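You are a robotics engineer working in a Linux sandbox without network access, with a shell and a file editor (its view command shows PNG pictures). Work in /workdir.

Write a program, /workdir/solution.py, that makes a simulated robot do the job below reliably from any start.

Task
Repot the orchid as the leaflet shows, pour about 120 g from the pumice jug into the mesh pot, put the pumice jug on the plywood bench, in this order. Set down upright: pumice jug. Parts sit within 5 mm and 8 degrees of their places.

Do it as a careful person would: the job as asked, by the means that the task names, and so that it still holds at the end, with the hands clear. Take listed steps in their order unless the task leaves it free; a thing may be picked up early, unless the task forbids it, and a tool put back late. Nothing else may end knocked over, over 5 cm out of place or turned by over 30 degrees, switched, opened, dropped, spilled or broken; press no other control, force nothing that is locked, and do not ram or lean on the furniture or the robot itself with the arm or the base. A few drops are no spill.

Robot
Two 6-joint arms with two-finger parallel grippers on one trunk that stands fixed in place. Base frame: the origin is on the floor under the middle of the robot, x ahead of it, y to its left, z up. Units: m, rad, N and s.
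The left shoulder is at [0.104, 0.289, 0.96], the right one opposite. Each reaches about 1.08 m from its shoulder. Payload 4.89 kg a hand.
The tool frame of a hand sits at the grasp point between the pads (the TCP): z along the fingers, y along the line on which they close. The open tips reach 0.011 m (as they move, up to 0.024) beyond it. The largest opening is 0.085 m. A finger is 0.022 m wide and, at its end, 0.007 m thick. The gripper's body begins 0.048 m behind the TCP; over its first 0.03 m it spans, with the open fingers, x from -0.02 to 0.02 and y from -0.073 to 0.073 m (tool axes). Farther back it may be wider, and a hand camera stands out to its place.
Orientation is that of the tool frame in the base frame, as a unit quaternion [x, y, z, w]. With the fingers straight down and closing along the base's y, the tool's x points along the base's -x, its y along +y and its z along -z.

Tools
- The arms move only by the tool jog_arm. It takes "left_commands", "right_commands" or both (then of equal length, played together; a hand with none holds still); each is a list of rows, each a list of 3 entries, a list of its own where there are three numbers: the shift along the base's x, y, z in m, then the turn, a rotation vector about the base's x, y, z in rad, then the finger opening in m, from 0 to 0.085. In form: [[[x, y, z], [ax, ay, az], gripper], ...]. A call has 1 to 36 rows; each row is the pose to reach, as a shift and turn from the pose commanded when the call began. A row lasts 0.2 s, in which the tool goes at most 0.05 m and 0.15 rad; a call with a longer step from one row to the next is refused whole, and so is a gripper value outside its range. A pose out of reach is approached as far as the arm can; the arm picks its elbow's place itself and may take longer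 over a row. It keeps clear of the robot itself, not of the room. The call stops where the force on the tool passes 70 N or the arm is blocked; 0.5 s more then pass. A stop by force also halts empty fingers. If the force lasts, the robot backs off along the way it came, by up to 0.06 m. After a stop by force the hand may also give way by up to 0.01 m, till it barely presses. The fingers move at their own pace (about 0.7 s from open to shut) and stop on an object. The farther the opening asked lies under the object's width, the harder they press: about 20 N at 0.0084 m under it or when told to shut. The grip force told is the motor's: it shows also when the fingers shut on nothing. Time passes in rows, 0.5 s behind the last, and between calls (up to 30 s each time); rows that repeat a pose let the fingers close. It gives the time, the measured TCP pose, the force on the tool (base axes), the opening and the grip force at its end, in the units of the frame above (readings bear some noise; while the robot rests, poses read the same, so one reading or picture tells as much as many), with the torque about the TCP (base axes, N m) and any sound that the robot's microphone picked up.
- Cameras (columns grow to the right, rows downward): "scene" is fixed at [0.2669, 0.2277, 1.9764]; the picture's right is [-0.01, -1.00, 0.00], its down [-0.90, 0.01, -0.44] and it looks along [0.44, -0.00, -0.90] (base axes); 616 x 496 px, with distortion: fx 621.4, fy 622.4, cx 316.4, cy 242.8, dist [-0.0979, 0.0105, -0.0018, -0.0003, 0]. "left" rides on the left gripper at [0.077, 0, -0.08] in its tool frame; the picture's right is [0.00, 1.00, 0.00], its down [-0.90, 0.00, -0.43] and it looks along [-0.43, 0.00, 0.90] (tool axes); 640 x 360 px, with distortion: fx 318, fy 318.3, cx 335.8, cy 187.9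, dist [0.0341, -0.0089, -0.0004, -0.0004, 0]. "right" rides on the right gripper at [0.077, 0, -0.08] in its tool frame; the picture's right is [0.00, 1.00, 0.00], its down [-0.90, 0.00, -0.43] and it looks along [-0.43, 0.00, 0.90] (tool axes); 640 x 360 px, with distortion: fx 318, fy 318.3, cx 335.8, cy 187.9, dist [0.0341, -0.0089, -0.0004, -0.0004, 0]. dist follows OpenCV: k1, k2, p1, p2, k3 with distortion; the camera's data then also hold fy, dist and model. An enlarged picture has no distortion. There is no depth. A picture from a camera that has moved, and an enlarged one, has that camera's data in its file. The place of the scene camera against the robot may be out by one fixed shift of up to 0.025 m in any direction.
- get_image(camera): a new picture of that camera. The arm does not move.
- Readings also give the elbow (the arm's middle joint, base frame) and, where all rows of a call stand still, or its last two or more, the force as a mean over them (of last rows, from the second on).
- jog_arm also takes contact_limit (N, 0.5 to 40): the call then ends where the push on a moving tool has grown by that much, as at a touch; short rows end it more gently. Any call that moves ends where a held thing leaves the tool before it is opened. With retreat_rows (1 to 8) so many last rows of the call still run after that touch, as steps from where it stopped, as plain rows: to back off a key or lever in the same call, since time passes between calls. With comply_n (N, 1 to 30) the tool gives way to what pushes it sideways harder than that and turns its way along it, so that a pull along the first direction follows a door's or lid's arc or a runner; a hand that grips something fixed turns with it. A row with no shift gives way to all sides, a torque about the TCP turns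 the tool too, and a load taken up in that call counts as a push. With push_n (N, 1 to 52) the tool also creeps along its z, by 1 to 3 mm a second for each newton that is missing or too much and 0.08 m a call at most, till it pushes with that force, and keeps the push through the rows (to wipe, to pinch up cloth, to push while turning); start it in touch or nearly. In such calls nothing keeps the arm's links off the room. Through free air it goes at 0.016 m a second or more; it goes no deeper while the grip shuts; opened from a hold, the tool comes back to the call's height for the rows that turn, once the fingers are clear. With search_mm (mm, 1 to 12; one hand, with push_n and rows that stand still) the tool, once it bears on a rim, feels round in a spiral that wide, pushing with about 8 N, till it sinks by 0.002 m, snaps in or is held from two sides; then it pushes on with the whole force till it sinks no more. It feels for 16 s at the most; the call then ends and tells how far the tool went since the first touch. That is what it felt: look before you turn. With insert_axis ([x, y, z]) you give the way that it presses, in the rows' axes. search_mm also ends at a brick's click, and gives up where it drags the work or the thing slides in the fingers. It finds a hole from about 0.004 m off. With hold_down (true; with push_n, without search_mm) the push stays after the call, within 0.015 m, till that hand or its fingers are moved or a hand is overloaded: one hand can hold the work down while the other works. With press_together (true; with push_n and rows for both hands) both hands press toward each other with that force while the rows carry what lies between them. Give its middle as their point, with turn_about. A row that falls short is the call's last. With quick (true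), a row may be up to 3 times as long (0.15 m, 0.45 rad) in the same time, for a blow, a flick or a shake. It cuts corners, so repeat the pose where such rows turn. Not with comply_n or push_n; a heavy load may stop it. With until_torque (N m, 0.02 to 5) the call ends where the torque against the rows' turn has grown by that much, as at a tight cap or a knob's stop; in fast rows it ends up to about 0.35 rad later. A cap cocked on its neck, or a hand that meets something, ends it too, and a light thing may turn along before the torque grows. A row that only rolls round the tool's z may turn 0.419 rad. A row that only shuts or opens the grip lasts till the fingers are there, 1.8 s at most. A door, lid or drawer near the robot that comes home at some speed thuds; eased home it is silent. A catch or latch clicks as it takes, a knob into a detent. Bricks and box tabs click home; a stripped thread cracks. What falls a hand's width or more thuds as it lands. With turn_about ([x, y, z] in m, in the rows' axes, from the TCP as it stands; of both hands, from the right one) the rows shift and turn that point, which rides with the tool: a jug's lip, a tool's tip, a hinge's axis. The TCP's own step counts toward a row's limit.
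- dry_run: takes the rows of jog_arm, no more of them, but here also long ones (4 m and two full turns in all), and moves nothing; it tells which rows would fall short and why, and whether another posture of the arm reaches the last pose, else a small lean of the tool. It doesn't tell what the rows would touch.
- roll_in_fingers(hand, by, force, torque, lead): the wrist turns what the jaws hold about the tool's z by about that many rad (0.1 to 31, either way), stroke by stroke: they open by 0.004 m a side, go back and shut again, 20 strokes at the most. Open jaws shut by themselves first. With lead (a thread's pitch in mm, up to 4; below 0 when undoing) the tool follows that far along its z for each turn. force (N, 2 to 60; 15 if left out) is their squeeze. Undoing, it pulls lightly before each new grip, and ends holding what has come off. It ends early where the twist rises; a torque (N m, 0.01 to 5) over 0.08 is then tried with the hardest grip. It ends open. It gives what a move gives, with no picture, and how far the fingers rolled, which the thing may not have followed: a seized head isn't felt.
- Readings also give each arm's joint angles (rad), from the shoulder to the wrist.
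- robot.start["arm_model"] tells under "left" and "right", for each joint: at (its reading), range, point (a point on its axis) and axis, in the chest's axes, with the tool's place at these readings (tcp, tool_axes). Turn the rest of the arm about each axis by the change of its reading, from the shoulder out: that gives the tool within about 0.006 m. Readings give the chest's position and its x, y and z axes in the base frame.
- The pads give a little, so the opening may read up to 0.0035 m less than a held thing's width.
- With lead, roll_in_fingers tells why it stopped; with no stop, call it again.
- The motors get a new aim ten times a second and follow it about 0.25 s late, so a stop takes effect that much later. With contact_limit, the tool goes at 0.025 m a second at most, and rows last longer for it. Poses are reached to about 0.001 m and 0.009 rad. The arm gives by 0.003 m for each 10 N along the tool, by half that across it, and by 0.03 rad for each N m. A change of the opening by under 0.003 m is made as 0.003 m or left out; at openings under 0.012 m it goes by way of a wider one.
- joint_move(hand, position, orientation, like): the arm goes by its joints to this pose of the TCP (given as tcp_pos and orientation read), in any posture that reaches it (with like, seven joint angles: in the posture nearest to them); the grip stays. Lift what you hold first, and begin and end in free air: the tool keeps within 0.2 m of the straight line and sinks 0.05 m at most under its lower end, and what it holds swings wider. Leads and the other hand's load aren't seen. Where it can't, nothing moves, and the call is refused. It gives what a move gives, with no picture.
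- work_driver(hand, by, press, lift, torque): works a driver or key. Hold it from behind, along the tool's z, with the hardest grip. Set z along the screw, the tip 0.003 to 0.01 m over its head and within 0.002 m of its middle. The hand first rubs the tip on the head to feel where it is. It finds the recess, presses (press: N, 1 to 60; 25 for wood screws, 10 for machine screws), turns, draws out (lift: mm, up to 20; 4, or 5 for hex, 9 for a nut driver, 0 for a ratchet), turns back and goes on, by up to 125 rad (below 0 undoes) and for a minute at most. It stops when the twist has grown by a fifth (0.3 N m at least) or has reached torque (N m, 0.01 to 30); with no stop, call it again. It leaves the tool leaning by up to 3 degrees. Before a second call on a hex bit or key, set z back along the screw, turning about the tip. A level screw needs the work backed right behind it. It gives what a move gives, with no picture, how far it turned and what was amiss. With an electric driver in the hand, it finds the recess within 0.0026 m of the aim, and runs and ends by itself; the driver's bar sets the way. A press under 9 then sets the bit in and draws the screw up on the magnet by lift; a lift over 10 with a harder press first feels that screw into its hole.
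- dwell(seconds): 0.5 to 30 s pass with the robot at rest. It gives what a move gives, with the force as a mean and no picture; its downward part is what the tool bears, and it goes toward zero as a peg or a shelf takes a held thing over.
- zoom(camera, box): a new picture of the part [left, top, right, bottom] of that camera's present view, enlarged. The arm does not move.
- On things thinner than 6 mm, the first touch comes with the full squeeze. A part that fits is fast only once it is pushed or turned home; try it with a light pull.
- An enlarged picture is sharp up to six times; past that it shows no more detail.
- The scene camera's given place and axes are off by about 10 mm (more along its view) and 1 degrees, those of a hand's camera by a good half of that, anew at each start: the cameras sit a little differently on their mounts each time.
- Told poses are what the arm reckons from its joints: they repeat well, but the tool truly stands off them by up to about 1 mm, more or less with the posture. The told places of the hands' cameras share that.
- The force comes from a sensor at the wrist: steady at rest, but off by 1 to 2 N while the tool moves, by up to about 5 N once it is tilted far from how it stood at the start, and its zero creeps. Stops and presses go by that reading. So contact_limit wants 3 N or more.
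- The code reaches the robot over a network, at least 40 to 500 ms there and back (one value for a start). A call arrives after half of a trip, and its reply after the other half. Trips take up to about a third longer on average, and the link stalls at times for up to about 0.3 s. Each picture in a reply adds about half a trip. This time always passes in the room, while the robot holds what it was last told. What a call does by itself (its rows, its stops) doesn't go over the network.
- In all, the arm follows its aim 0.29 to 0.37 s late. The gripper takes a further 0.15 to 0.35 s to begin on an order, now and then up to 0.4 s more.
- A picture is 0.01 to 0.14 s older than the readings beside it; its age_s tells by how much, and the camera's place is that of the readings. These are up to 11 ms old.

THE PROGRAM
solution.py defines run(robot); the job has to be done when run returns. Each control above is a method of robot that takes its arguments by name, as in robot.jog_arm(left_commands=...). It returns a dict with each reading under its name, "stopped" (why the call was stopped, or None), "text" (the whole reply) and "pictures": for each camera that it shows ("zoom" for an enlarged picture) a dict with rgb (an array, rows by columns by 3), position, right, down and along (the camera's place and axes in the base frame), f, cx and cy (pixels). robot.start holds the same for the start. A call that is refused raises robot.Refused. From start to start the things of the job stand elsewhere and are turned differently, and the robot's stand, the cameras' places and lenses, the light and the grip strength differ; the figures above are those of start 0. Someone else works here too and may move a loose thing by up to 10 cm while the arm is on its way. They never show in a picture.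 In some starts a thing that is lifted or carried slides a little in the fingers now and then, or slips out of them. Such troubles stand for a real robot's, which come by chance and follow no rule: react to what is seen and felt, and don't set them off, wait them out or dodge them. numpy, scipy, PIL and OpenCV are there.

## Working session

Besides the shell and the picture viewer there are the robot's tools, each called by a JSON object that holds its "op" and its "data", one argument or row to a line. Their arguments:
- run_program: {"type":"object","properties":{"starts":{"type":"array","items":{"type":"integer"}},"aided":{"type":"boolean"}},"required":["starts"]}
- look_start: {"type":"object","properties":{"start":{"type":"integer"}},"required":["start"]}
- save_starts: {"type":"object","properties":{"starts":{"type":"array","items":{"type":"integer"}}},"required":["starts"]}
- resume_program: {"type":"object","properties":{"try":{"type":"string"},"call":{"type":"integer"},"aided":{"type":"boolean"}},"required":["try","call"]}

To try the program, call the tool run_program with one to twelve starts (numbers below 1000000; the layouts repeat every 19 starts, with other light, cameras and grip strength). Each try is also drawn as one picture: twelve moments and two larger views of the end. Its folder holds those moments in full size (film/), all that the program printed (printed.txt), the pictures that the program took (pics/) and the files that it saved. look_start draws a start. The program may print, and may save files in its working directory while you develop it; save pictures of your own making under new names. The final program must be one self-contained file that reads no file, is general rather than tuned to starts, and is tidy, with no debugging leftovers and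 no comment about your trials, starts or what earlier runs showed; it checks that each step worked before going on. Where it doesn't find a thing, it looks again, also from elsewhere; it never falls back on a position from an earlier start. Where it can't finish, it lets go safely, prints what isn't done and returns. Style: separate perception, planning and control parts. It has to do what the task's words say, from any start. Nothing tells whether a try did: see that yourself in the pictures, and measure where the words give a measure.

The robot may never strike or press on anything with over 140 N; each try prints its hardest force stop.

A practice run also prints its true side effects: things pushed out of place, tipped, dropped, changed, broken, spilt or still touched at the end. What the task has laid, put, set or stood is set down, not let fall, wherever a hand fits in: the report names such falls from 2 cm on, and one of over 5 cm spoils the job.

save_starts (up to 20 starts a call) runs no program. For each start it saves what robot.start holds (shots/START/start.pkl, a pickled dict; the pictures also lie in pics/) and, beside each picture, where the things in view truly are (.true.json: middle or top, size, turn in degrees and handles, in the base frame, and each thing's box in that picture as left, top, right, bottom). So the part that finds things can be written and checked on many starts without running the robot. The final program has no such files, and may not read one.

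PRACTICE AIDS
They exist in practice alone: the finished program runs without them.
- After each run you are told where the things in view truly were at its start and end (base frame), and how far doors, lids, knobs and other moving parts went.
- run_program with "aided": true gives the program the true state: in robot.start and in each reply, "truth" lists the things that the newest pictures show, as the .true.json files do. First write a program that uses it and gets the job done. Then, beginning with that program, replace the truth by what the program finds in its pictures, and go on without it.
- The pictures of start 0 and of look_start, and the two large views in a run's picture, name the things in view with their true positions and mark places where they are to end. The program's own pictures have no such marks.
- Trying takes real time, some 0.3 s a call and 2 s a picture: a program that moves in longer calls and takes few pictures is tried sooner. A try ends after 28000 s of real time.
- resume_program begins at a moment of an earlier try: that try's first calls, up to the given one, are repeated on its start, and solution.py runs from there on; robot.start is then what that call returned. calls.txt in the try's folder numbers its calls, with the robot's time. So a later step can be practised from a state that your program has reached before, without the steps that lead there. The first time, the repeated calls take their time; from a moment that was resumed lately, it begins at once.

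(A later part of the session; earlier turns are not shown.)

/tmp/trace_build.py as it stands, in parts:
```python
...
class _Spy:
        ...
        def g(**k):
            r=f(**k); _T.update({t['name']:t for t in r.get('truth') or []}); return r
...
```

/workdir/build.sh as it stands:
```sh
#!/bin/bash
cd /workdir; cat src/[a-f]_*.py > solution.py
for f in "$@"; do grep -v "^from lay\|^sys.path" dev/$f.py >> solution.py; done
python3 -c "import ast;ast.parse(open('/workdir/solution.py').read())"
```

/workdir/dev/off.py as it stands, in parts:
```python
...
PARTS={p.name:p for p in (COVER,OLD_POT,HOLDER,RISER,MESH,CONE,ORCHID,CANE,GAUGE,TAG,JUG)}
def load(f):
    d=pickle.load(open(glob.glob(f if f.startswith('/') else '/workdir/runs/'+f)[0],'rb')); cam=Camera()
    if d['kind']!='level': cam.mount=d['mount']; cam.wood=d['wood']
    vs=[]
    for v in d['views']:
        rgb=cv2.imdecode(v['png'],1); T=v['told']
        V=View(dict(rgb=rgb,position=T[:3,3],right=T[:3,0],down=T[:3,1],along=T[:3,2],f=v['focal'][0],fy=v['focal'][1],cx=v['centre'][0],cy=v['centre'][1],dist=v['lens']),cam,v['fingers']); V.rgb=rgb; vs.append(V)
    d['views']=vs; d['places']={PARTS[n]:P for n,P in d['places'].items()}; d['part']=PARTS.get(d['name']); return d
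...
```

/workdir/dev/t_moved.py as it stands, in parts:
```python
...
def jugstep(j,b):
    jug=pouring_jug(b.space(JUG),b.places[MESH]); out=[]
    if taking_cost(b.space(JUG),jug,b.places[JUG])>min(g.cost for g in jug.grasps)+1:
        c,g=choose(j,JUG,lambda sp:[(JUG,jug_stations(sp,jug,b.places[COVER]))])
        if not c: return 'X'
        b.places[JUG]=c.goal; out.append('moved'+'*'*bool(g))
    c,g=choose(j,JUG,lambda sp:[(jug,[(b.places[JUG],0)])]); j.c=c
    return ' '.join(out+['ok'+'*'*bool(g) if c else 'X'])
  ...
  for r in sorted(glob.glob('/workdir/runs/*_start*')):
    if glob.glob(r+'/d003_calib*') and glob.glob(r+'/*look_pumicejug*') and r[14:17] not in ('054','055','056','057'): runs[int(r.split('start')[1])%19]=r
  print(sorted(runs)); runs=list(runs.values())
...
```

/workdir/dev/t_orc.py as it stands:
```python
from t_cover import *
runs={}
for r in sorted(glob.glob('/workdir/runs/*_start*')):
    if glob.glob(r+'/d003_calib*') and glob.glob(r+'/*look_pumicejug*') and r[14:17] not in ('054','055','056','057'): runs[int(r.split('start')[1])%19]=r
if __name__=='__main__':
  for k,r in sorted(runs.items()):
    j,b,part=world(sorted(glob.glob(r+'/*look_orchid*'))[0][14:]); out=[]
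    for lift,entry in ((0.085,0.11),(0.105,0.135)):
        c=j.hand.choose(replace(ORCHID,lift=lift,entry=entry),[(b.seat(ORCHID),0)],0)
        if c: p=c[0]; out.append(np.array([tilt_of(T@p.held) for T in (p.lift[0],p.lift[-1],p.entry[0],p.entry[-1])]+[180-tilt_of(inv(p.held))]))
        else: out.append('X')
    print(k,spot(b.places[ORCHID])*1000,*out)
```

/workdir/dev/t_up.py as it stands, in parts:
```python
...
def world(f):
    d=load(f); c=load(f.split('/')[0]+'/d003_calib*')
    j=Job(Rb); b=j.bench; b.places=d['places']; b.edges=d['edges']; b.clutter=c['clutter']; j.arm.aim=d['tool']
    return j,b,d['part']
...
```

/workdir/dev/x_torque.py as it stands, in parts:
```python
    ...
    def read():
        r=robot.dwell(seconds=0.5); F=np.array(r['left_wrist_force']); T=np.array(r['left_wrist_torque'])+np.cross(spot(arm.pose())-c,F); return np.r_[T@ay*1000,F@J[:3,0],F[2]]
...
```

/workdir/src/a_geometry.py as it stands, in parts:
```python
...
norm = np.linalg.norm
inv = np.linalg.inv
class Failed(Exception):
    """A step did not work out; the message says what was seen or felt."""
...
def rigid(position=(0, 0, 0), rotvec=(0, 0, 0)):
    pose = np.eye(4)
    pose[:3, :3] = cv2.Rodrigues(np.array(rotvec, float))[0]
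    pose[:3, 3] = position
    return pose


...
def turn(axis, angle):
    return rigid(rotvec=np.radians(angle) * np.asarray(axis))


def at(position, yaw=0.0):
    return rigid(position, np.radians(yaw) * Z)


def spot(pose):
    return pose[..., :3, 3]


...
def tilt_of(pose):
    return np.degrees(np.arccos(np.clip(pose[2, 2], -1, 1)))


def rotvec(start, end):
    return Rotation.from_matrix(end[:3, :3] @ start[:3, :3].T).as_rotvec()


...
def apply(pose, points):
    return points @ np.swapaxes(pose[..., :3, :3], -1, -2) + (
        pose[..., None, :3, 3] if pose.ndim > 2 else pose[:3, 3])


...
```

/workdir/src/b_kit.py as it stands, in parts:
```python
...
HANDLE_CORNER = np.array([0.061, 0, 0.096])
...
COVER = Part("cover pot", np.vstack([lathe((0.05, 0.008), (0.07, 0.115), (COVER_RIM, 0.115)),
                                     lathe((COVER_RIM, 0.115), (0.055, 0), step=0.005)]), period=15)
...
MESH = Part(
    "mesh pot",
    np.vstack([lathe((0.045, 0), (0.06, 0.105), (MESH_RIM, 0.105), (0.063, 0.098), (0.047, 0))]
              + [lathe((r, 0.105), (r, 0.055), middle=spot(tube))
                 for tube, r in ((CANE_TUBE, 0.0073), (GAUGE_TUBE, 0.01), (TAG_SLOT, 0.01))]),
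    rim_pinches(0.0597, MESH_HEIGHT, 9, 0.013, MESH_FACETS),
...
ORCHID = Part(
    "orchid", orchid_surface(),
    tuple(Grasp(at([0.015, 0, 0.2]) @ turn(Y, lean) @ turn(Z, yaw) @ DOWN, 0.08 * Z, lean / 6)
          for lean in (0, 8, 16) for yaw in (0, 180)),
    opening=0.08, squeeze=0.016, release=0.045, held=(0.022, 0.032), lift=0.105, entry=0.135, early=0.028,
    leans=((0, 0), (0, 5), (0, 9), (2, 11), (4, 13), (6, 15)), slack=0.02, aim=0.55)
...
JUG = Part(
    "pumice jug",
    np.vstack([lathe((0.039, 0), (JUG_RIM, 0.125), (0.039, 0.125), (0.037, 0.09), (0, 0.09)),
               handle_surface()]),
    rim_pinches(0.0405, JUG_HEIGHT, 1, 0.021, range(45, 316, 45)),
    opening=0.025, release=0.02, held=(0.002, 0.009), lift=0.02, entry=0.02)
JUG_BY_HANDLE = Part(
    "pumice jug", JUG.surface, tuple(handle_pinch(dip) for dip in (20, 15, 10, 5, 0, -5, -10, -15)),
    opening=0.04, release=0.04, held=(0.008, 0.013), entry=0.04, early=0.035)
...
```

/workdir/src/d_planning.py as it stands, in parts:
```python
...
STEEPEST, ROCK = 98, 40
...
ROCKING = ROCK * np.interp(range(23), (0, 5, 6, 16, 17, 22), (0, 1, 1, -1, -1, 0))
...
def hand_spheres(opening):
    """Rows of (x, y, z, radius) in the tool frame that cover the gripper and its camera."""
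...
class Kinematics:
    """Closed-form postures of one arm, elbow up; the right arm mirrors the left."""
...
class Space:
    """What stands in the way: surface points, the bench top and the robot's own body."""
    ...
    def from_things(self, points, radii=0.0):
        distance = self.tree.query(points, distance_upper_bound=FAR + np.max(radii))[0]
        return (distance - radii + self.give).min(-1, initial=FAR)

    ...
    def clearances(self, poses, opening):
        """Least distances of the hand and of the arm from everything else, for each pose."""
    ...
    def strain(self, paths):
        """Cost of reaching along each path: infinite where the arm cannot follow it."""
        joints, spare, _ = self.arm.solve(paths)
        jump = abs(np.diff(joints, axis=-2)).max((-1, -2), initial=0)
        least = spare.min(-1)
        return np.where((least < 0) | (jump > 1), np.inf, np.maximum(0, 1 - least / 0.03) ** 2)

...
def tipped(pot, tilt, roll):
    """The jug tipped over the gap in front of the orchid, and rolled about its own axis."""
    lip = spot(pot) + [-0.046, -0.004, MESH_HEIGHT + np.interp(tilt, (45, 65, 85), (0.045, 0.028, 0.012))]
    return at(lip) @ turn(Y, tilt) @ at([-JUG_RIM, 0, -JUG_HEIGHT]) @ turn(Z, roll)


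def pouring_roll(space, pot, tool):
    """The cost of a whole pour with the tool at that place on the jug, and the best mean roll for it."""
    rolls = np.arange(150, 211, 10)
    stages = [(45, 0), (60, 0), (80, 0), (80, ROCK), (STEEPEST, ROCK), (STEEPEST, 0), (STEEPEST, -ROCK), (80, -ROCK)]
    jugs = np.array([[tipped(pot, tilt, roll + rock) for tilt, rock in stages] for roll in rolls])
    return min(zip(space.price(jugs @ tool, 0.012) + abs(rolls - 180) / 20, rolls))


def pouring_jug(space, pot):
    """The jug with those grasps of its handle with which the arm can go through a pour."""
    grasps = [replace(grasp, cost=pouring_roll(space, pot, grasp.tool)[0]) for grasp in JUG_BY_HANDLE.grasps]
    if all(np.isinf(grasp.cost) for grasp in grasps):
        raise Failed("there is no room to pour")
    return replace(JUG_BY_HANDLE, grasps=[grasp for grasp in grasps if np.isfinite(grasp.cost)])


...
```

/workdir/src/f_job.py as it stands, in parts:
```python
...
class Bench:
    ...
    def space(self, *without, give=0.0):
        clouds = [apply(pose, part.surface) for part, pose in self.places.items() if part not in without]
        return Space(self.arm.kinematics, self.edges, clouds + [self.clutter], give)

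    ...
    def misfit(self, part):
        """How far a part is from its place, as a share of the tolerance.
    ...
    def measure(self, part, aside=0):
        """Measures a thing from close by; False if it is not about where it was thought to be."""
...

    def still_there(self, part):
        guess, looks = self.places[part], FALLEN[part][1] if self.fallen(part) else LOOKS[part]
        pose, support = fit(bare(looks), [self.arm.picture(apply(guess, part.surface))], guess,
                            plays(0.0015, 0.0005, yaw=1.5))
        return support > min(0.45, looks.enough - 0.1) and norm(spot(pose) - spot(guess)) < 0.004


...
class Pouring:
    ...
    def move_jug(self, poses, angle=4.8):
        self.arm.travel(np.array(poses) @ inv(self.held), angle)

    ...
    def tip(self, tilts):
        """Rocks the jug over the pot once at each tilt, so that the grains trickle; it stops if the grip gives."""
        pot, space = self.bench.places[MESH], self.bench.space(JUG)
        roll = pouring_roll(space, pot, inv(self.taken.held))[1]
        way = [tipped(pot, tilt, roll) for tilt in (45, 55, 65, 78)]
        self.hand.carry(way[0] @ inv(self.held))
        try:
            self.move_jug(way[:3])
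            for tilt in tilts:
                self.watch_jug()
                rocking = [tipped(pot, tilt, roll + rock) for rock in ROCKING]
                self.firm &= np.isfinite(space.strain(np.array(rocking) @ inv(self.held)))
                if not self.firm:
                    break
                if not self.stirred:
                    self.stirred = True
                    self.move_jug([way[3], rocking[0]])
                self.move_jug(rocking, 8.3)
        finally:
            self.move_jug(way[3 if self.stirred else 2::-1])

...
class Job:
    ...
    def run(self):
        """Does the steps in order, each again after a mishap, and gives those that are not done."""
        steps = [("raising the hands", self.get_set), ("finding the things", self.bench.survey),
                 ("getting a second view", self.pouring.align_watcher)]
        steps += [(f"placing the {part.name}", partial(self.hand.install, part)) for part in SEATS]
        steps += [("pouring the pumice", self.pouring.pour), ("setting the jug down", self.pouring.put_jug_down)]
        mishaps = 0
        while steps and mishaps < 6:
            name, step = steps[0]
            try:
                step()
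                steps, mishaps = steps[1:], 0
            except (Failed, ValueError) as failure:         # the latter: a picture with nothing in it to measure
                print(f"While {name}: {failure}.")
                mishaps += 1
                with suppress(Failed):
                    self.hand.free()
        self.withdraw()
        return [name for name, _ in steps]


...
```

View /tmp/m.png

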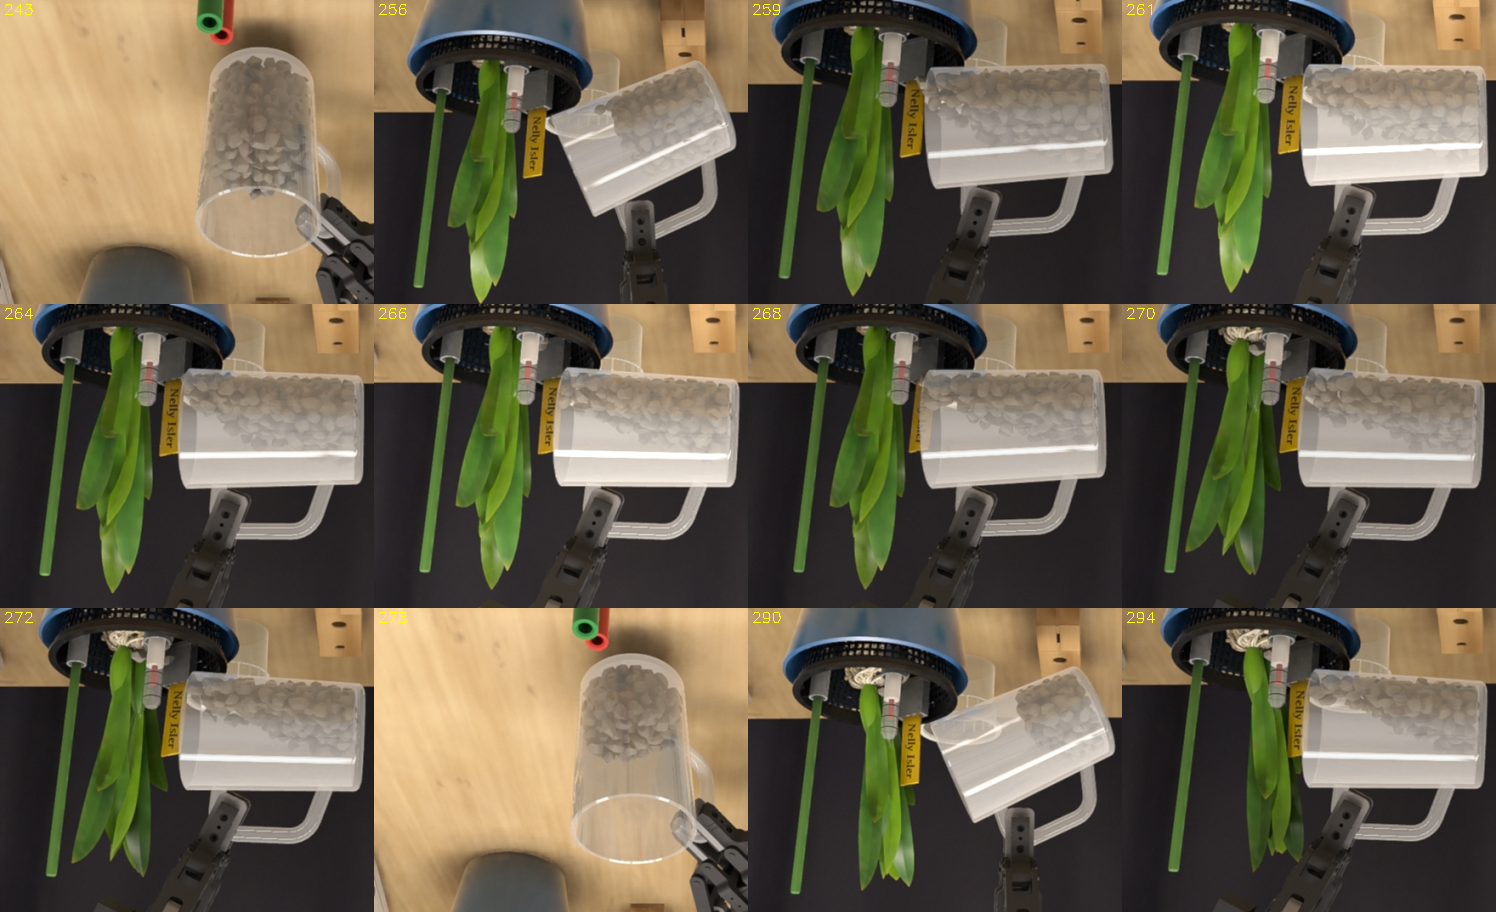

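```bash
cd /workdir/dev && sed -n 6,18p ../src/d_planning.py && sed -n '/^def hand_spheres/,/^class/p' ../src/d_planning.py | head -30; cat > t_rock.py <<'E'
from off import *
st=pickle.load(open('/workdir/shots/0/start.pkl','rb')); K=Kinematics(st,'left')
rows=[]
for r in sorted(glob.glob('/workdir/runs/09[02]_start*')+glob.glob('/workdir/runs/08[37]_start*')):
    worst=None; first=None
    for f in sorted(glob.glob(r+'/*side_jug*')):
        d=pickle.load(open(f,'rb')); P={PARTS[n]:p for n,p in d['places'].items()}
        jug=d['tool']@d['held']; t=tilt_of(jug)
        if t<80: continue
        sp=Space(K,d['edges'],[apply(P[ORCHID],ORCHID.surface)])
        T=np.array([jug@turn(Z,a) for a in ROCKING])@inv(d['held'])
        h=hand_spheres(0.012); g=sp.from_things(apply(T,h[:,:3]),h[:,3]).min()
        row=(round(g*1000,1),round(t),round(180-tilt_of(d['tool'])),round(tilt_of(inv(d['held']))))
        first=first or row
        if worst is None or row<worst: worst=row
    if worst: print(r[14:],int(r.split('start')[1])%19,'first',*first,'worst',*worst)
E
python3 t_rock.py | sort -k9 -n | head -50
```

```text
FAR = 0.03
TRUNK = 0.195
SHOULDERS = np.array([0.175, 0.545, 0.925])
ARM_RADII = np.repeat([0.05, 0.059, 0.044], [7, 3, 7])      # the wrist, the forearm's thick end, and its tube
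ROOMY = 0.008         # the outlines kept for tall things stand off the things by about this much
OVERHANG = 0.07       # how far the arm may reach beyond the bench's side
STEEPEST, ROCK = 98, 40
SHAKING = np.array([30, 60, 60, 30, 0, -33, -33, 0])
ROCKING = ROCK * np.interp(range(23), (0, 5, 6, 16, 17, 22), (0, 1, 1, -1, -1, 0))


@lru_cache(maxsize=None)
def hand_spheres(opening):
def hand_spheres(opening):
    """Rows of (x, y, z, radius) in the tool frame that cover the gripper and its camera."""
    half = opening / 2
    tip = finger_tip(opening)
    swing = 0.8 * (1 - opening / 0.085) - 0.12
    knuckle = (0.0306 + 0.0317 * np.cos(swing), -0.0835 + 0.0317 * np.sin(swing))
    joint = (half + 0.0255, tip - 0.051)
    bars = (((half + 0.0035, tip - 0.0035), (half + 0.0035, tip - 0.0035), 0.0075, 0.0035),
            ((half + 0.0035, tip - 0.0035), (half + 0.0035, tip - 0.0035), 0.0, 0.0035),
            ((half + 0.0055, tip - 0.012), (half + 0.0065, tip - 0.036), 0.005, 0.0055),
            ((half + 0.015, tip - 0.046), joint, 0.007, 0.007),
            (joint, knuckle, 0.007, 0.007),
            ((half + 0.0075, tip - 0.0445), (0.0132, -0.0775), 0.013, 0.0065))
    rows = {(x, side * y, z, radius) for start, end, offset, radius in bars
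            for y, z in line(start, end, 0.013) for x in (offset, -offset) for side in (1, -1)}
    body = [(0, y, -0.068, 0.02) for y in (-0.015, 0.015)]
    body += [(0, 0, -z, 0.041) for z in np.arange(0.1, 0.22, 0.025)]
    body += [(0.083, 0, -0.092, 0.021), (0.052, 0, -0.1, 0.016), (-0.044, 0, -0.095, 0.021)]
    return np.array(sorted(rows) + body)


class Kinematics:
092_start327 4 first -2.9 87 23 104 worst -4.9 93 26 104
083_start293 8 first 17.9 87 23 105 worst -0.5 93 37 118
090_start301 16 first 18.2 87 12 100 worst 4.6 93 23 108
092_start326 3 first 16.5 87 15 104 worst 4.7 93 25 110
092_start325 2 first 12.6 88 10 94 worst 5.2 93 12 94
087_start298 13 first 13.3 87 10 94 worst 5.5 93 13 94
083_start269 3 first 19.9 83 12 104 worst 7.0 93 23 108
092_start321 17 first 19.8 84 12 103 worst 8.3 92 21 106
087_start282 16 first 23.5 87 10 95 worst 8.4 94 22 106
087_start294 9 first 18.5 83 23 108 worst 9.0 94 31 110
090_start300 15 first 26.3 81 10 100 worst 12.5 93 18 102
090_start302 17 first 17.3 87 12 100 worst 13.3 93 16 100
092_start319 15 first 25.0 83 10 99 worst 13.3 93 18 102
092_start323 0 first 30.0 81 17 82 worst 13.4 93 4 91
087_start292 7 first 25.8 82 22 108 worst 13.7 93 31 112
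090_start307 3 first 17.8 87 12 100 worst 13.9 93 16 100
092_start320 16 first 19.6 87 12 100 worst 14.1 93 16 100
087_start295 10 first 24.6 87 10 94 worst 14.8 90 14 99
083_start285 0 first 29.4 88 8 84 worst 15.1 95 1 87
092_start324 1 first 26.7 86 10 94 worst 15.5 95 17 99
083_start267 1 first 29.8 84 10 94 worst 16.4 94 16 98
090_start304 0 first 30.0 88 8 84 worst 17.5 94 2 84
092_start328 5 first 22.3 88 10 95 worst 17.5 94 13 94
090_start305 1 first 26.1 87 10 94 worst 20.2 93 12 94
087_start299 14 first 30.0 88 12 85 worst 20.7 90 11 95
092_start329 6 first 30.0 87 13 79 worst 20.9 89 4 88
092_start318 14 first 29.7 87 10 90 worst 21.2 94 10 89
087_start296 11 first 30.0 87 11 89 worst 21.3 93 10 89
090_start306 2 first 30.0 87 10 90 worst 21.9 93 11 91
092_start322 18 first 30.0 87 13 80 worst 27.4 93 7 80
083_start284 18 first 30.0 88 13 79 worst 27.6 93 7 79
083_start291 6 first 30.0 87 14 79 worst 27.6 93 8 79
087_start297 12 first 30.0 88 20 72 worst 30.0 88 20 72
090_start303 18 first 30.0 87 18 74 worst 30.0 87 18 74
```

```bash
cd /workdir && cat > solution.py <<'E'
import numpy as np
def run(robot):
    s=robot.start; print(s['left_tcp_pos'],s['left_orientation'],s['left_joint angles'])
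    T={}
    for c in ('left','right'):
        for t in robot.get_image(camera=c).get('truth') or []: T[t['name']]=t
    for n,t in T.items():
        if any(k in n for k in ('jug','mesh','orchid')): print(n,np.round(t['centre'],4).tolist(),t['yaw'],t['tilt'])
E
python3 - <<'E'
def sub(p,old,new):
    s=open(p).read(); assert s.count(old)==1,(p,old,s.count(old)); open(p,'w').write(s.replace(old,new))
d='src/d_planning.py'; j='src/f_job.py'
sub(d,'''def pouring_jug(space, pot):''','''def rocking(space, pot, tilt, roll, held):
    """The jug rocked once, only so far that the hand keeps clear of the leaves; None if there is no room."""
    for share in (1, 0.8, 0.6, 0.4):
        jugs = np.array([tipped(pot, tilt, roll + share * rock) for rock in ROCKING])
        tools = jugs @ inv(held)
        if np.isfinite(space.strain(tools)) and space.clearances(tools, 0.012)[0].min() > 0.003:
            return jugs
    return None


def pouring_jug(space, pot):''')
sub(j,'''                rocking = [tipped(pot, tilt, roll + rock) for rock in ROCKING]
                self.firm &= np.isfinite(space.strain(np.array(rocking) @ inv(self.held)))
                if not self.firm:
                    break
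                if not self.stirred:
                    self.stirred = True
                    self.move_jug([way[3], rocking[0]])
                self.move_jug(rocking, 8.3)
''','''                jugs = rocking(space, pot, tilt, roll, self.held)
                self.firm &= jugs is not None
                if not self.firm:
                    break
                if not self.stirred:
                    self.stirred = True
                    self.move_jug([way[3], jugs[0]])
                self.move_jug(jugs, 8.3)
''')
sub(j,'''    def still_there(self, part):''','''    def check_pot(self):
        """Looks whether the orchid and the mesh pot have kept their places."""
        seen = self.measure(ORCHID) or self.measure(ORCHID, aside=-40)
        if not seen or max(self.misfit(ORCHID), self.misfit(MESH)) > 1.3:
            raise Failed("the orchid is not seen in its place")

    def still_there(self, part):''')
sub(j,'''("setting the jug down", self.pouring.put_jug_down)]
''','''("setting the jug down", self.pouring.put_jug_down),
                  ("making sure that the orchid has stayed in place", self.bench.check_pot)]
''')
E
cd dev; cat > t_rock.py <<'E'
from off import *
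st=pickle.load(open('/workdir/shots/0/start.pkl','rb')); K=Kinematics(st,'left')
for r in sorted(glob.glob('/workdir/runs/09[02]_start*')+glob.glob('/workdir/runs/08[37]_start*')):
    out=[]
    for f in sorted(glob.glob(r+'/*side_jug*')):
        d=pickle.load(open(f,'rb')); P={PARTS[n]:p for n,p in d['places'].items()}
        jug=d['tool']@d['held']; t=tilt_of(jug)
        if t<80: continue
        sp=Space(K,d['edges'],[apply(p,q.surface) for q,p in P.items() if q!=JUG])
        out.append([round(sp.clearances(np.array([jug@turn(Z,s*a) for a in ROCKING])@inv(d['held']),0.012)[0].min()*1000) for s in (1,.8,.6,.4)])
    if out and min(out)[0]<7: print(r[14:],min(out),sum(o[0]<=3 for o in out),'of',len(out))
E
python3 t_rock.py
```

```text
083_start293 [0, 1, 0, 0] 1 of 11
087_start298 [5, 5, 12, 23] 0 of 10
090_start301 [5, 12, 17, 21] 0 of 11
092_start325 [5, 5, 12, 23] 0 of 16
092_start326 [5, 12, 15, 16] 0 of 9
092_start327 [-5, -4, -5, 2] 9 of 9
```

{"op": "resume_program", "data": {
  "try": "103_start362",
  "call": 229,
  "aided": true
}}

```text
start 362: the program ran to its end; ended at 730 s after 2 calls; force stops 0; side effects: rp jug tipped; rp jug is still touched; picture: runs/104_start362/film.png
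truly, at the start (base frame, m): pot riser middle [0.619, 0.126, 0.75], turned -97.0 degrees; mesh pot middle [0.782, 0.061, 0.793], turned 93.0 degrees; air cone middle [0.621, 0.257, 0.764], turned -49.0 degrees; potbound orchid middle [0.742, 0.499, 0.869], turned -90.0 degrees; green cane middle [0.638, 0.448, 0.846], turned -90.0 degrees; water level gauge middle [0.635, 0.401, 0.791], turned -90.0 degrees; yellow name tag middle [0.636, 0.351, 0.791], turned -90.0 degrees; pumice jug middle [0.62, -0.018, 0.803], turned -82.0 degrees; plywood bench top [0.86, -0.079, 0.74], turned -90.0 degrees; outgrown clear pot middle [0.742, 0.494, 0.776], turned -90.0 degrees; red riser middle [0.65, -0.154, 0.784], turned -90.0 degrees; green riser middle [0.65, -0.206, 0.807], turned -90.0 degrees; blue riser middle [0.65, -0.258, 0.799], turned -90.0 degrees; glazed cover pot middle [0.78, 0.261, 0.798], turned -90.0 degrees
truly, at the end (base frame, m): pot riser middle [0.779, 0.262, 0.758], turned -90.0 degrees; mesh pot middle [0.78, 0.261, 0.821], turned -89.0 degrees; potbound orchid middle [0.788, 0.292, 0.902], turned -82.0 degrees; green cane middle [0.827, 0.263, 0.932], turned -108.0 degrees; water level gauge middle [0.759, 0.221, 0.877], turned -89.0 degrees; yellow name tag middle [0.756, 0.302, 0.887], turned -151.0 degrees; pumice jug middle [0.674, 0.263, 0.948], turned 83.0 degrees; plywood bench top [0.86, -0.079, 0.74], turned -90.0 degrees; glazed cover pot middle [0.78, 0.261, 0.798], turned -90.0 degrees; outgrown clear pot middle [0.742, 0.494, 0.776], turned -90.0 degrees; leaflet middle [1.044, 0.346, 0.873], turned -101.0 degrees; yellow riser middle [0.65, -0.31, 0.792], turned -90.0 degrees; pressure gauge middle [0.65, -0.362, 0.771],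 turned -90.0 degrees; blue riser middle [0.65, -0.258, 0.799], turned -90.0 degrees; green riser middle [0.65, -0.206, 0.807], turned -90.0 degrees
[0.7127, 0.2804, 0.9936] [0.031, 0.959, -0.17, -0.226] [-0.093, 0.7, 0.0, 0.972, 1.161, 1.297, -0.23]
mesh pot [0.78, 0.261, 0.821] -89.0 0
potbound orchid [0.788, 0.292, 0.902] -82.0 14
pumice jug [0.674, 0.264, 0.948] 83.0 93
```

```bash
cd /workdir && cp dev/final_c.txt solution.py; cd dev; cat > t_rock2.py <<'E'
from off import *
st=pickle.load(open('/workdir/shots/0/start.pkl','rb')); K=Kinematics(st,'left')
rolls=np.arange(110,251,10); print('roll',*[f'{r:4d}' for r in rolls])
def prof(name,P,edges,tool,held,t,r0):
    sp=Space(K,edges,[apply(p,q.surface) for q,p in P.items() if q!=JUG])
    for tt in (t,):
        T=np.array([tipped(P[MESH],tt,r) for r in rolls])@inv(held); c=sp.clearances(T,0.012); s=sp.strain(T[:,None])
        print('hand',*[f'{g*1000:4.0f}' for g in c[0]],name,'tilt',round(tt),'mean',r0,'grasp',round(tilt_of(inv(held)))); print('arm ',*[f'{g*1000:4.0f}' if np.isfinite(k) else '   x' for g,k in zip(c[1],s)])
def last(r,k=None):
    L=[pickle.load(open(f,'rb')) for f in sorted(glob.glob('/workdir/runs/'+r+'/*side_jug*'))]
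    return max(L,key=lambda d:(tilt_of(d['tool']@d['held'])>80)*(180-tilt_of(d['tool'])))
for r in ('092_start327','083_start293','090_start301','092_start325'):
    d=last(r); P={PARTS[n]:p for n,p in d['places'].items()}; jug=d['tool']@d['held']; t=tilt_of(jug)
    r0=min(range(140,221,10),key=lambda r:norm(rotvec(tipped(P[MESH],t,r),jug))); prof(r,P,d['edges'],d['tool'],d['held'],t,r0)
d=last('092_start324'); P={PARTS[n]:p for n,p in d['places'].items()}
tool=rigid([0.7127,0.2804,0.9936],Rotation.from_quat([0.031,0.959,-0.17,-0.226]).as_rotvec())
r0=min(range(140,221,10),key=lambda r:abs((inv(tipped(P[MESH],93,r))@tool)[1,3])); held=inv(tool)@tipped(P[MESH],93,r0); prof('362',P,d['edges'],tool,held,93,r0)
sp=Space(K,d['edges'],[apply(p,q.surface) for q,p in P.items() if q!=JUG])
print([(round(tilt_of(g.tool)),np.round(pouring_roll(sp,P[MESH],g.tool),1).tolist()) for g in JUG_BY_HANDLE.grasps])
E
python3 t_rock2.py
```

```text
roll  110  120  130  140  150  160  170  180  190  200  210  220  230  240  250
hand   23   20    4   -2   11   19   21   23   24   24   22   19   21   26   30 092_start327 tilt 93 mean 160 grasp 104
arm    -2   24   30   30   30   30   30   30   30   30   30   30   30   30   30
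hand    5    5   -7  -15   -6    1    5    6    7    6    4    1   -1    7   10 083_start293 tilt 93 mean 200 grasp 118
arm    -4   19   30   30   30   30   30   30   30   30   30   30   30   30   30
hand   21   19    2   -8    5   16   20   21   23   22   20   13   16   24   27 090_start301 tilt 93 mean 190 grasp 108
arm   -15    8   30   30   30   30   30   30   30   30   30   30   30    x    x
hand   30   30   15    8   19   27   28   27   27   27   27   27   26   29   30 092_start325 tilt 95 mean 170 grasp 93
arm   -21    1   29   30   30   30   30   30   30   30   30   30   30   30    x
hand   13   11   -7  -13    0   10   15   17   18   17   14    6   12   20   23 362 tilt 93 mean 160 grasp 114
arm     4   28   30   30   30   30   30   30   30   30   30   30   30    x    x
[(110, [3.6, 160.0]), (105, [1.8, 160.0]), (100, [1.0, 160.0]), (95, [0.5, 190.0]), (90, [0.5, 190.0]), (85, [0.3, 180.0]), (80, [0.0, 180.0]), (75, [0.0, 180.0])]
```

```bash
cd /workdir && python3 - <<'E'
def sub(p,old,new):
    s=open(p).read(); assert s.count(old)==1,(p,old,s.count(old)); open(p,'w').write(s.replace(old,new))
d='src/d_planning.py'
sub(d,'''    stages = [(45, 0), (60, 0), (80, 0), (80, ROCK), (STEEPEST, ROCK), (STEEPEST, 0), (STEEPEST, -ROCK), (80, -ROCK)]
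''','''    sweep = [(STEEPEST, rock) for rock in np.linspace(ROCK, -ROCK, 9)]
    stages = [(45, 0), (60, 0), (80, 0), (80, ROCK), *sweep, (80, -ROCK)]
''')
s=open(d).read(); a=s.index('def rocking('); b=s.index('def pouring_jug')
s=s[:a]+'''def rocking(space, pot, tilt, roll, held):
    """The jug rocked once, to either side as far as the hand keeps clear of the leaves; None if that is too little."""
    tools = np.array([tipped(pot, tilt, roll + rock) for rock in ROCKING]) @ inv(held)
    blocked = ROCKING[space.clearances(tools, 0.012)[0] < 0]
    low, high = (blocked[blocked <= 0] + 10).max(initial=-ROCK), (blocked[blocked >= 0] - 10).min(initial=ROCK)
    if high - low < ROCK or np.isinf(space.strain(tools)):
        return None
    return [tipped(pot, tilt, roll + rock) for rock in ROCKING.clip(low, high)]


'''+s[b:]
open(d,'w').write(s)
E
./build.sh; awk 'length>120' solution.py; cd dev; cat > t_all2.py <<'E'
from t_orc import *
from t_moved import jugstep
for k in sorted(runs)[int(sys.argv[1])::2]:
    r=runs[k]; t0=time.time()
    j,b,part=world(sorted(glob.glob(r+'/*look_pumicejug*'))[0][14:])
    try:
        o=jugstep(j,b); sp=b.space(JUG); jug=pouring_jug(sp,b.places[MESH])
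        held=j.c.held; cost,roll=pouring_roll(sp,b.places[MESH],inv(held))
        def span(sw,t):
            h=held@at(HANDLE_CORNER)@turn(Y,sw)@at(-HANDLE_CORNER); J=rocking(sp,b.places[MESH],t,roll,h)
            return 'X' if J is None else round(np.degrees(norm(rotvec(J[5],J[16]))))
        sg=1 if tilt_of(inv(held@turn(Y,5)))>tilt_of(inv(held)) else -1
        o+=f" tilt {tilt_of(inv(held)):.0f} cost {cost:.2f} roll {roll} all {[(round(tilt_of(g.tool)),round(float(g.cost),1)) for g in jug.grasps]} span {[span(sg*s,96.5) for s in (0,5,10,15,20)]}"
    except Exception as e: o='FAIL '+repr(e)
    print(k,(spot(b.places[COVER])[:2]*1000).round(),o.replace(', ',','),flush=True)
E
(python3 t_all2.py 0 > /tmp/a0 2>&1 & python3 t_all2.py 1 > /tmp/a1 2>&1; wait); cat /tmp/a0 /tmp/a1 | sort -n
```

```text
0 [879. 261.] moved ok tilt 85 cost 0.14 roll 180 all [(95,4.1),(90,1.0),(85,0.1),(80,0.0),(75,0.0)] span [80,80,80,'X','X']
1 [780. 261.] moved ok tilt 95 cost 0.51 roll 190 all [(105,2.2),(100,1.0),(95,0.5),(90,0.5),(85,0.3),(80,0.0),(75,0.0)] span [80,80,80,70,'X']
2 [780. 162.] moved ok tilt 95 cost 0.94 roll 190 all [(95,0.9),(90,0.5),(85,0.2),(80,0.0),(75,0.0)] span [80,'X','X','X','X']
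3 [730. 161.] moved ok tilt 100 cost 1.26 roll 190 all [(105,3.6),(100,1.3),(95,0.5),(90,0.5),(85,0.2),(80,0.0),(75,0.0)] span [80,80,'X','X','X']
4 [729. 261.] moved ok tilt 100 cost 1.02 roll 200 all [(110,3.0),(105,1.7),(100,1.0),(95,0.5),(90,0.5),(85,0.2),(80,0.0),(75,0.0)] span [80,80,80,80,'X']
5 [780. 161.] moved ok tilt 95 cost 1.05 roll 190 all [(95,1.0),(90,0.5),(85,0.2),(80,0.0),(75,0.0)] span [80,'X','X','X','X']
6 [879. 162.] moved ok tilt 80 cost 0.25 roll 180 all [(85,1.4),(80,0.3),(75,0.0)] span [80,'X','X','X','X']
7 [680. 161.] moved ok tilt 105 cost 1.72 roll 200 all [(110,3.8),(105,1.7),(100,1.0),(95,0.5),(90,0.5),(85,0.4),(80,0.0),(75,0.0)] span [80,80,80,'X','X']
8 [679. 212.] moved ok tilt 105 cost 1.69 roll 200 all [(110,3.4),(105,1.7),(100,1.0),(95,0.5),(90,0.5),(85,0.1),(80,0.0),(75,0.0)] span [80,80,54,'X','X']
9 [680. 161.] moved ok tilt 105 cost 1.78 roll 200 all [(110,3.8),(105,1.8),(100,1.0),(95,0.5),(90,0.5),(85,0.2),(80,0.0),(75,0.0)] span [80,80,80,'X','X']
10 [781. 210.] moved ok tilt 95 cost 0.58 roll 190 all [(100,1.7),(95,0.6),(90,0.5),(85,0.2),(80,0.0),(75,0.0)] span [80,80,80,'X','X']
11 [780. 162.] moved ok tilt 95 cost 1.11 roll 190 all [(95,1.1),(90,0.5),(85,0.3),(80,0.0),(75,0.0)] span [80,'X','X','X','X']
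12 [879. 161.] moved ok tilt 75 cost 0.00 roll 180 all [(85,1.4),(80,0.3),(75,0.0)] span [80,80,'X','X','X']
13 [779. 161.] moved ok tilt 95 cost 0.96 roll 190 all [(95,1.0),(90,0.5),(85,0.1),(80,0.0),(75,0.0)] span [80,'X','X','X','X']
14 [829. 211.] moved ok tilt 90 cost 0.53 roll 190 all [(95,1.5),(90,0.5),(85,0.3),(80,0.0),(75,0.0)] span [80,80,'X','X','X']
15 [831. 259.] moved ok tilt 95 cost 0.56 roll 190 all [(100,2.1),(95,0.6),(90,0.5),(85,0.2),(80,0.0),(75,0.0)] span [80,80,'X','X','X']
16 [730. 161.] moved ok tilt 100 cost 1.12 roll 190 all [(105,3.3),(100,1.1),(95,0.5),(90,0.5),(85,0.2),(80,0.0),(75,0.0)] span [80,80,'X','X','X']
17 [730. 161.] moved ok tilt 100 cost 1.05 roll 190 all [(105,3.2),(100,1.0),(95,0.5),(90,0.5),(85,0.2),(80,0.0),(75,0.0)] span [80,80,'X','X','X']
18 [879. 161.] moved ok tilt 80 cost 0.23 roll 180 all [(85,1.3),(80,0.2),(75,0.0)] span [80,'X','X','X','X']
```

```bash
cd /workdir && python3 - <<'E'
d='src/d_planning.py'
s=open(d).read(); a=s.index('def rocking('); b=s.index('def pouring_jug')
s=s[:a]+'''def rocking(space, pot, tilt, roll, held):
    """The jug rocked once, as far as the arm reaches and the hand clears the leaves; None if that is too little."""
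    tools = np.array([tipped(pot, tilt, roll + rock) for rock in ROCKING]) @ inv(held)
    blocked = ROCKING[(space.clearances(tools, 0.012)[0] < 0) | np.isinf(space.strain(tools[:, None]))]
    low, high = (blocked[blocked <= 0] + 10).max(initial=-ROCK), (blocked[blocked >= 0] - 10).min(initial=ROCK)
    jugs = np.array([tipped(pot, tilt, roll + rock) for rock in ROCKING.clip(low, high)])
    return jugs if high - low > 1.2 * ROCK and np.isfinite(space.strain(jugs @ inv(held))) else None


'''+s[b:]
open(d,'w').write(s)
E
./build.sh; awk 'length>120' solution.py; cd dev; (python3 t_all2.py 0 > /tmp/a0 2>&1 & python3 t_all2.py 1 > /tmp/a1 2>&1; wait); cat /tmp/a0 /tmp/a1 | sort -n | sed 's/all .* span//'; cd ..; ./build.sh trace
```

```text
0 [879. 261.] moved ok tilt 85 cost 0.14 roll 180  [80,80,80,'X','X']
1 [780. 261.] moved ok tilt 95 cost 0.51 roll 190  [80,80,80,70,52]
2 [780. 162.] moved ok tilt 95 cost 0.94 roll 190  [80,70,62,'X','X']
3 [730. 161.] moved ok tilt 100 cost 1.26 roll 190  [80,80,60,'X','X']
4 [729. 261.] moved ok tilt 100 cost 1.02 roll 200  [80,80,80,80,'X']
5 [780. 161.] moved ok tilt 95 cost 1.05 roll 190  [80,70,62,'X','X']
6 [879. 162.] moved ok tilt 80 cost 0.25 roll 180  [80,70,62,'X','X']
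7 [680. 161.] moved ok tilt 105 cost 1.72 roll 200  [80,80,80,'X','X']
8 [679. 212.] moved ok tilt 105 cost 1.69 roll 200  [80,80,54,'X','X']
9 [680. 161.] moved ok tilt 105 cost 1.78 roll 200  [80,80,80,'X','X']
10 [781. 210.] moved ok tilt 95 cost 0.58 roll 190  [80,80,80,52,'X']
11 [780. 162.] moved ok tilt 95 cost 1.11 roll 190  [80,70,62,'X','X']
12 [879. 161.] moved ok tilt 75 cost 0.00 roll 180  [80,80,70,54,'X']
13 [779. 161.] moved ok tilt 95 cost 0.96 roll 190  [80,70,62,'X','X']
14 [829. 211.] moved ok tilt 90 cost 0.53 roll 190  [80,80,62,'X','X']
15 [831. 259.] moved ok tilt 95 cost 0.56 roll 190  [80,80,62,'X','X']
16 [730. 161.] moved ok tilt 100 cost 1.12 roll 190  [80,80,60,52,'X']
17 [730. 161.] moved ok tilt 100 cost 1.05 roll 190  [80,80,60,52,'X']
18 [879. 161.] moved ok tilt 80 cost 0.23 roll 180  [80,70,62,'X','X']
```

{"op": "run_program", "data": {
  "starts": [362,327,293,325]
}}

```text
start 362: the program ran to its end; ended at 1325 s after 437 calls; force stops 0; side effects: none; picture: runs/105_start362/film.png
truly, at the start (base frame, m): pot riser middle [0.619, 0.126, 0.75], turned -97.0 degrees; mesh pot middle [0.782, 0.061, 0.793], turned 93.0 degrees; air cone middle [0.621, 0.257, 0.764], turned -49.0 degrees; potbound orchid middle [0.742, 0.499, 0.869], turned -90.0 degrees; green cane middle [0.638, 0.448, 0.846], turned -90.0 degrees; water level gauge middle [0.635, 0.401, 0.791], turned -90.0 degrees; yellow name tag middle [0.636, 0.351, 0.791], turned -90.0 degrees; pumice jug middle [0.62, -0.018, 0.803], turned -82.0 degrees; plywood bench top [0.86, -0.079, 0.74], turned -90.0 degrees; outgrown clear pot middle [0.742, 0.494, 0.776], turned -90.0 degrees; red riser middle [0.65, -0.154, 0.784], turned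 -90.0 degrees; green riser middle [0.65, -0.206, 0.807], turned -90.0 degrees; blue riser middle [0.65, -0.258, 0.799], turned -90.0 degrees; glazed cover pot middle [0.78, 0.261, 0.798], turned -90.0 degrees
truly, at the end (base frame, m): pot riser middle [0.78, 0.261, 0.758], turned -90.0 degrees; mesh pot middle [0.78, 0.262, 0.821], turned -90.0 degrees; potbound orchid middle [0.783, 0.265, 0.902], turned -90.0 degrees; green cane middle [0.827, 0.262, 0.932], turned -92.0 degrees; water level gauge middle [0.759, 0.221, 0.877], turned -98.0 degrees; yellow name tag middle [0.757, 0.302, 0.887], turned -152.0 degrees; pumice jug middle [0.615, -0.05, 0.803], turned 156.0 degrees; plywood bench top [0.86, -0.079, 0.74], turned -90.0 degrees; yellow riser middle [0.65, -0.31, 0.792], turned -90.0 degrees; pressure gauge middle [0.65, -0.362, 0.771], turned -90.0 degrees; blue riser middle [0.65, -0.258, 0.799], turned -90.0 degrees; green riser middle [0.65, -0.206, 0.807], turned -90.0 degrees
While placing the riser: the riser is not in the hand.
Done; about 117 g were poured.

start 327: the program ran to its end; ended at 1050 s after 322 calls; force stops 0; side effects: none; picture: runs/105_start327/film.png
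truly, at the start (base frame, m): pot riser middle [0.561, 0.068, 0.75], turned 163.0 degrees; mesh pot middle [0.761, 0.061, 0.793], turned -107.0 degrees; air cone middle [0.599, 0.194, 0.764], turned -157.0 degrees; potbound orchid middle [0.767, 0.494, 0.869], turned -96.0 degrees; green cane middle [0.588, 0.449, 0.846], turned -90.0 degrees; water level gauge middle [0.585, 0.401, 0.791], turned -90.0 degrees; yellow name tag middle [0.586, 0.351, 0.791], turned -90.0 degrees; pumice jug middle [0.575, -0.068, 0.803], turned 173.0 degrees; plywood bench top [0.81, -0.079, 0.74], turned -90.0 degrees; green riser middle [0.6, -0.206, 0.807], turned -90.0 degrees; red riser middle [0.6, -0.154, 0.784], turned -90.0 degrees; blue riser middle [0.6, -0.258, 0.799], turned -90.0 degrees; yellow riser middle [0.6, -0.31, 0.792], turned -90.0 degrees; glazed cover pot middle [0.73, 0.261, 0.798], turned -90.0 degrees; yellow mist nozzle middle [0.73, -0.144, 0.755], turned -90.0 degrees; pressure gauge middle [0.6, -0.362, 0.771], turned -90.0 degrees
truly, at the end (base frame, m): pot riser middle [0.73, 0.26, 0.758], turned 150.0 degrees; mesh pot middle [0.729, 0.261, 0.821], turned -90.0 degrees; potbound orchid middle [0.73, 0.264, 0.902], turned -90.0 degrees; green cane middle [0.778, 0.259, 0.932], turned -96.0 degrees; water level gauge middle [0.708, 0.22, 0.877], turned -78.0 degrees; yellow name tag middle [0.707, 0.301, 0.887], turned -152.0 degrees; pumice jug middle [0.586, -0.016, 0.803], turned 149.0 degrees; plywood bench top [0.81, -0.079, 0.74], turned -90.0 degrees; yellow riser middle [0.6, -0.31, 0.792], turned -90.0 degrees; pressure gauge middle [0.6, -0.362, 0.771], turned -90.0 degrees; blue riser middle [0.6, -0.258, 0.799], turned -90.0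 degrees; nozzle strainer middle [0.6, -0.439, 0.759], turned -90.0 degrees; nozzle strainer middle [0.6, -0.484, 0.759], turned -90.0 degrees; green riser middle [0.6, -0.206, 0.807], turned -90.0 degrees
While placing the riser: the riser is not in the hand.
Done; about 118 g were poured.

start 293: the program ran to its end; ended at 1192 s after 342 calls; force stops 0; side effects: none; picture: runs/105_start293/film.png
truly, at the start (base frame, m): pot riser middle [0.501, 0.01, 0.75], turned -35.0 degrees; mesh pot middle [0.708, -0.065, 0.793], turned 175.0 degrees; air cone middle [0.483, 0.226, 0.764], turned -15.0 degrees; potbound orchid middle [0.763, 0.454, 0.869], turned -80.0 degrees; green cane middle [0.538, 0.399, 0.846], turned -90.0 degrees; water level gauge middle [0.535, 0.351, 0.791], turned -90.0 degrees; yellow name tag middle [0.536, 0.301, 0.791], turned -90.0 degrees; pumice jug middle [0.694, 0.069, 0.803], turned -1.0 degrees; plywood bench top [0.76, -0.129, 0.74], turned -90.0 degrees; green riser middle [0.55, -0.256, 0.807], turned -90.0 degrees; red riser middle [0.55, -0.204, 0.784], turned -90.0 degrees; blue riser middle [0.55, -0.308, 0.799], turned -90.0 degrees; yellow riser middle [0.55, -0.36, 0.792], turned -90.0 degrees; yellow mist nozzle middle [0.68, -0.194, 0.755], turned -90.0 degrees; green mist nozzle middle [0.68, -0.249, 0.755], turned -90.0 degrees; outgrown clear pot middle [0.764, 0.45, 0.776], turned -80.0 degrees
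truly, at the end (base frame, m): pot riser middle [0.68, 0.212, 0.758], turned -30.0 degrees; mesh pot middle [0.68, 0.211, 0.821], turned -90.0 degrees; potbound orchid middle [0.683, 0.215, 0.902], turned -91.0 degrees; green cane middle [0.727, 0.211, 0.932], turned -84.0 degrees; water level gauge middle [0.659, 0.171, 0.877], turned -90.0 degrees; yellow name tag middle [0.659, 0.253, 0.887], turned -152.0 degrees; pumice jug middle [0.5, -0.097, 0.803], turned 135.0 degrees; plywood bench top [0.76, -0.129, 0.74], turned -90.0 degrees; green riser middle [0.55, -0.256, 0.807], turned -90.0 degrees; glazed cover pot middle [0.68, 0.211, 0.798], turned -90.0 degrees
Done; about 115 g were poured.

start 325: the program ran to its end; ended at 973 s after 324 calls; force stops 0; side effects: none; picture: runs/105_start325/film.png
truly, at the start (base frame, m): pot riser middle [0.613, 0.027, 0.75], turned -88.0 degrees; mesh pot middle [0.849, -0.107, 0.793], turned -166.0 degrees; air cone middle [0.916, 0.288, 0.764], turned 63.0 degrees; potbound orchid middle [0.735, 0.388, 0.869], turned -103.0 degrees; green cane middle [0.638, 0.348, 0.846], turned -90.0 degrees; water level gauge middle [0.635, 0.301, 0.791], turned -90.0 degrees; yellow name tag middle [0.636, 0.251, 0.791], turned -90.0 degrees; pumice jug middle [0.636, -0.101, 0.803], turned 180.0 degrees; plywood bench top [0.86, -0.179, 0.74], turned -90.0 degrees; green riser middle [0.65, -0.306, 0.807], turned -90.0 degrees; red riser middle [0.65, -0.254, 0.784], turned -90.0 degrees; blue riser middle [0.65, -0.358, 0.799], turned -90.0 degrees
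truly, at the end (base frame, m): pot riser middle [0.78, 0.161, 0.758], turned -90.0 degrees; mesh pot middle [0.779, 0.162, 0.821], turned -90.0 degrees; potbound orchid middle [0.782, 0.165, 0.902], turned -90.0 degrees; green cane middle [0.829, 0.163, 0.932], turned -94.0 degrees; water level gauge middle [0.758, 0.122, 0.877], turned -90.0 degrees; yellow name tag middle [0.757, 0.204, 0.887], turned -152.0 degrees; pumice jug middle [0.614, -0.093, 0.803], turned 155.0 degrees; plywood bench top [0.86, -0.179, 0.74], turned -90.0 degrees; blue riser middle [0.65, -0.358, 0.799], turned -90.0 degrees; yellow riser middle [0.65, -0.41, 0.792], turned -90.0 degrees; green riser middle [0.65, -0.306, 0.807], turned -90.0 degrees; pressure gauge middle [0.65, -0.462, 0.771], turned -90.0 degrees
Done; about 124 g were poured.
```

```bash
cd /workdir; for s in 362 327 293 325; do echo == $s; grep "TIP\|POURED" runs/105_start$s/log.txt | awk '{printf "%s ", $2=="TIP"? "T"$3 : $3}'; echo; grep "LOOSE\|MISHAP\|LEANT\|PRESS" runs/105_start$s/log.txt | cut -c1-130 | head -5; tail -2 runs/105_start$s/log.txt | cut -c1-150; done
```

```text
== 362
0.0 T8 84.0 T4 97.5 T3 106.4 T2 111.3 T1 108.2 T1 107.8 T2 110.7 T1 117.3 
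  182 MISHAP the riser is not in the hand | w 0.0 [636.9 134.2 804.8] yaw 23.3 tilt 167.3 stopped in row 8 (left hand): the held t
  705    jug slid [11.8 -0.8] swing 6.9 su 0.66 tilt 7.0 LOOSE
 1004    jug slid [7.  8.6] swing -15.8 su 0.62 tilt 91.0 LOOSE
 1310 look pumice jug [632.2 -57.1 739.0] yaw 156.2 tilt 0.0 su 0.86
 1320 look orchid [782.3 261.1 772.8] yaw -90.2 tilt 0.1 su 0.82 0.84 0.83 0.63 SEAT [0.5 2.4 1.2] -0.7 0.56 False
== 327
0.0 T8 104.4 T2 118.5 
  182 MISHAP the riser is not in the hand | w 0.0 [574.5 81.6 775.6] yaw 43.7 tilt 167.0 None
  937    jug slid [7.2 7.7] swing -8.7 su 0.61 tilt 90.5 LOOSE
  993    jug slid [ 9.7 -2.4] swing 15.6 su 0.64 tilt 15.7 LOOSE
 1035 look pumice jug [601.4 -24.9 739.9] yaw 148.9 tilt 0.0 su 0.85
 1045 look orchid [729.8 260.3 772.3] yaw -89.8 tilt 0.3 su 0.81 0.81 0.82 0.64 SEAT [0.8 1.  0.8] 0.1 0.3 True
== 293
0.0 T9 84.4 T4 101.9 T2 101.9 113.7 T1 115.1 
 1176 look pumice jug [513.4 -109.4 739.4] yaw 134.9 tilt 0.0 su 0.79
 1188 look orchid [681.9 210.7 773.8] yaw -90.4 tilt 0.2 su 0.75 0.77 0.77 0.56 SEAT [1.1 1.6 1.7] -0.2 0.51 True
== 325
0.0 T9 74.5 T5 107.3 T2 112.3 T1 124.0 
  959 look pumice jug [630.6 -100.9 738.2] yaw 155.2 tilt 0.0 su 0.81
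  968 look orchid [780.7 162.4 772.0] yaw -90.2 tilt 0.6 su 0.72 0.70 0.70 0.57 SEAT [0.7 1.9 1.7] -0.2 0.53 True
```

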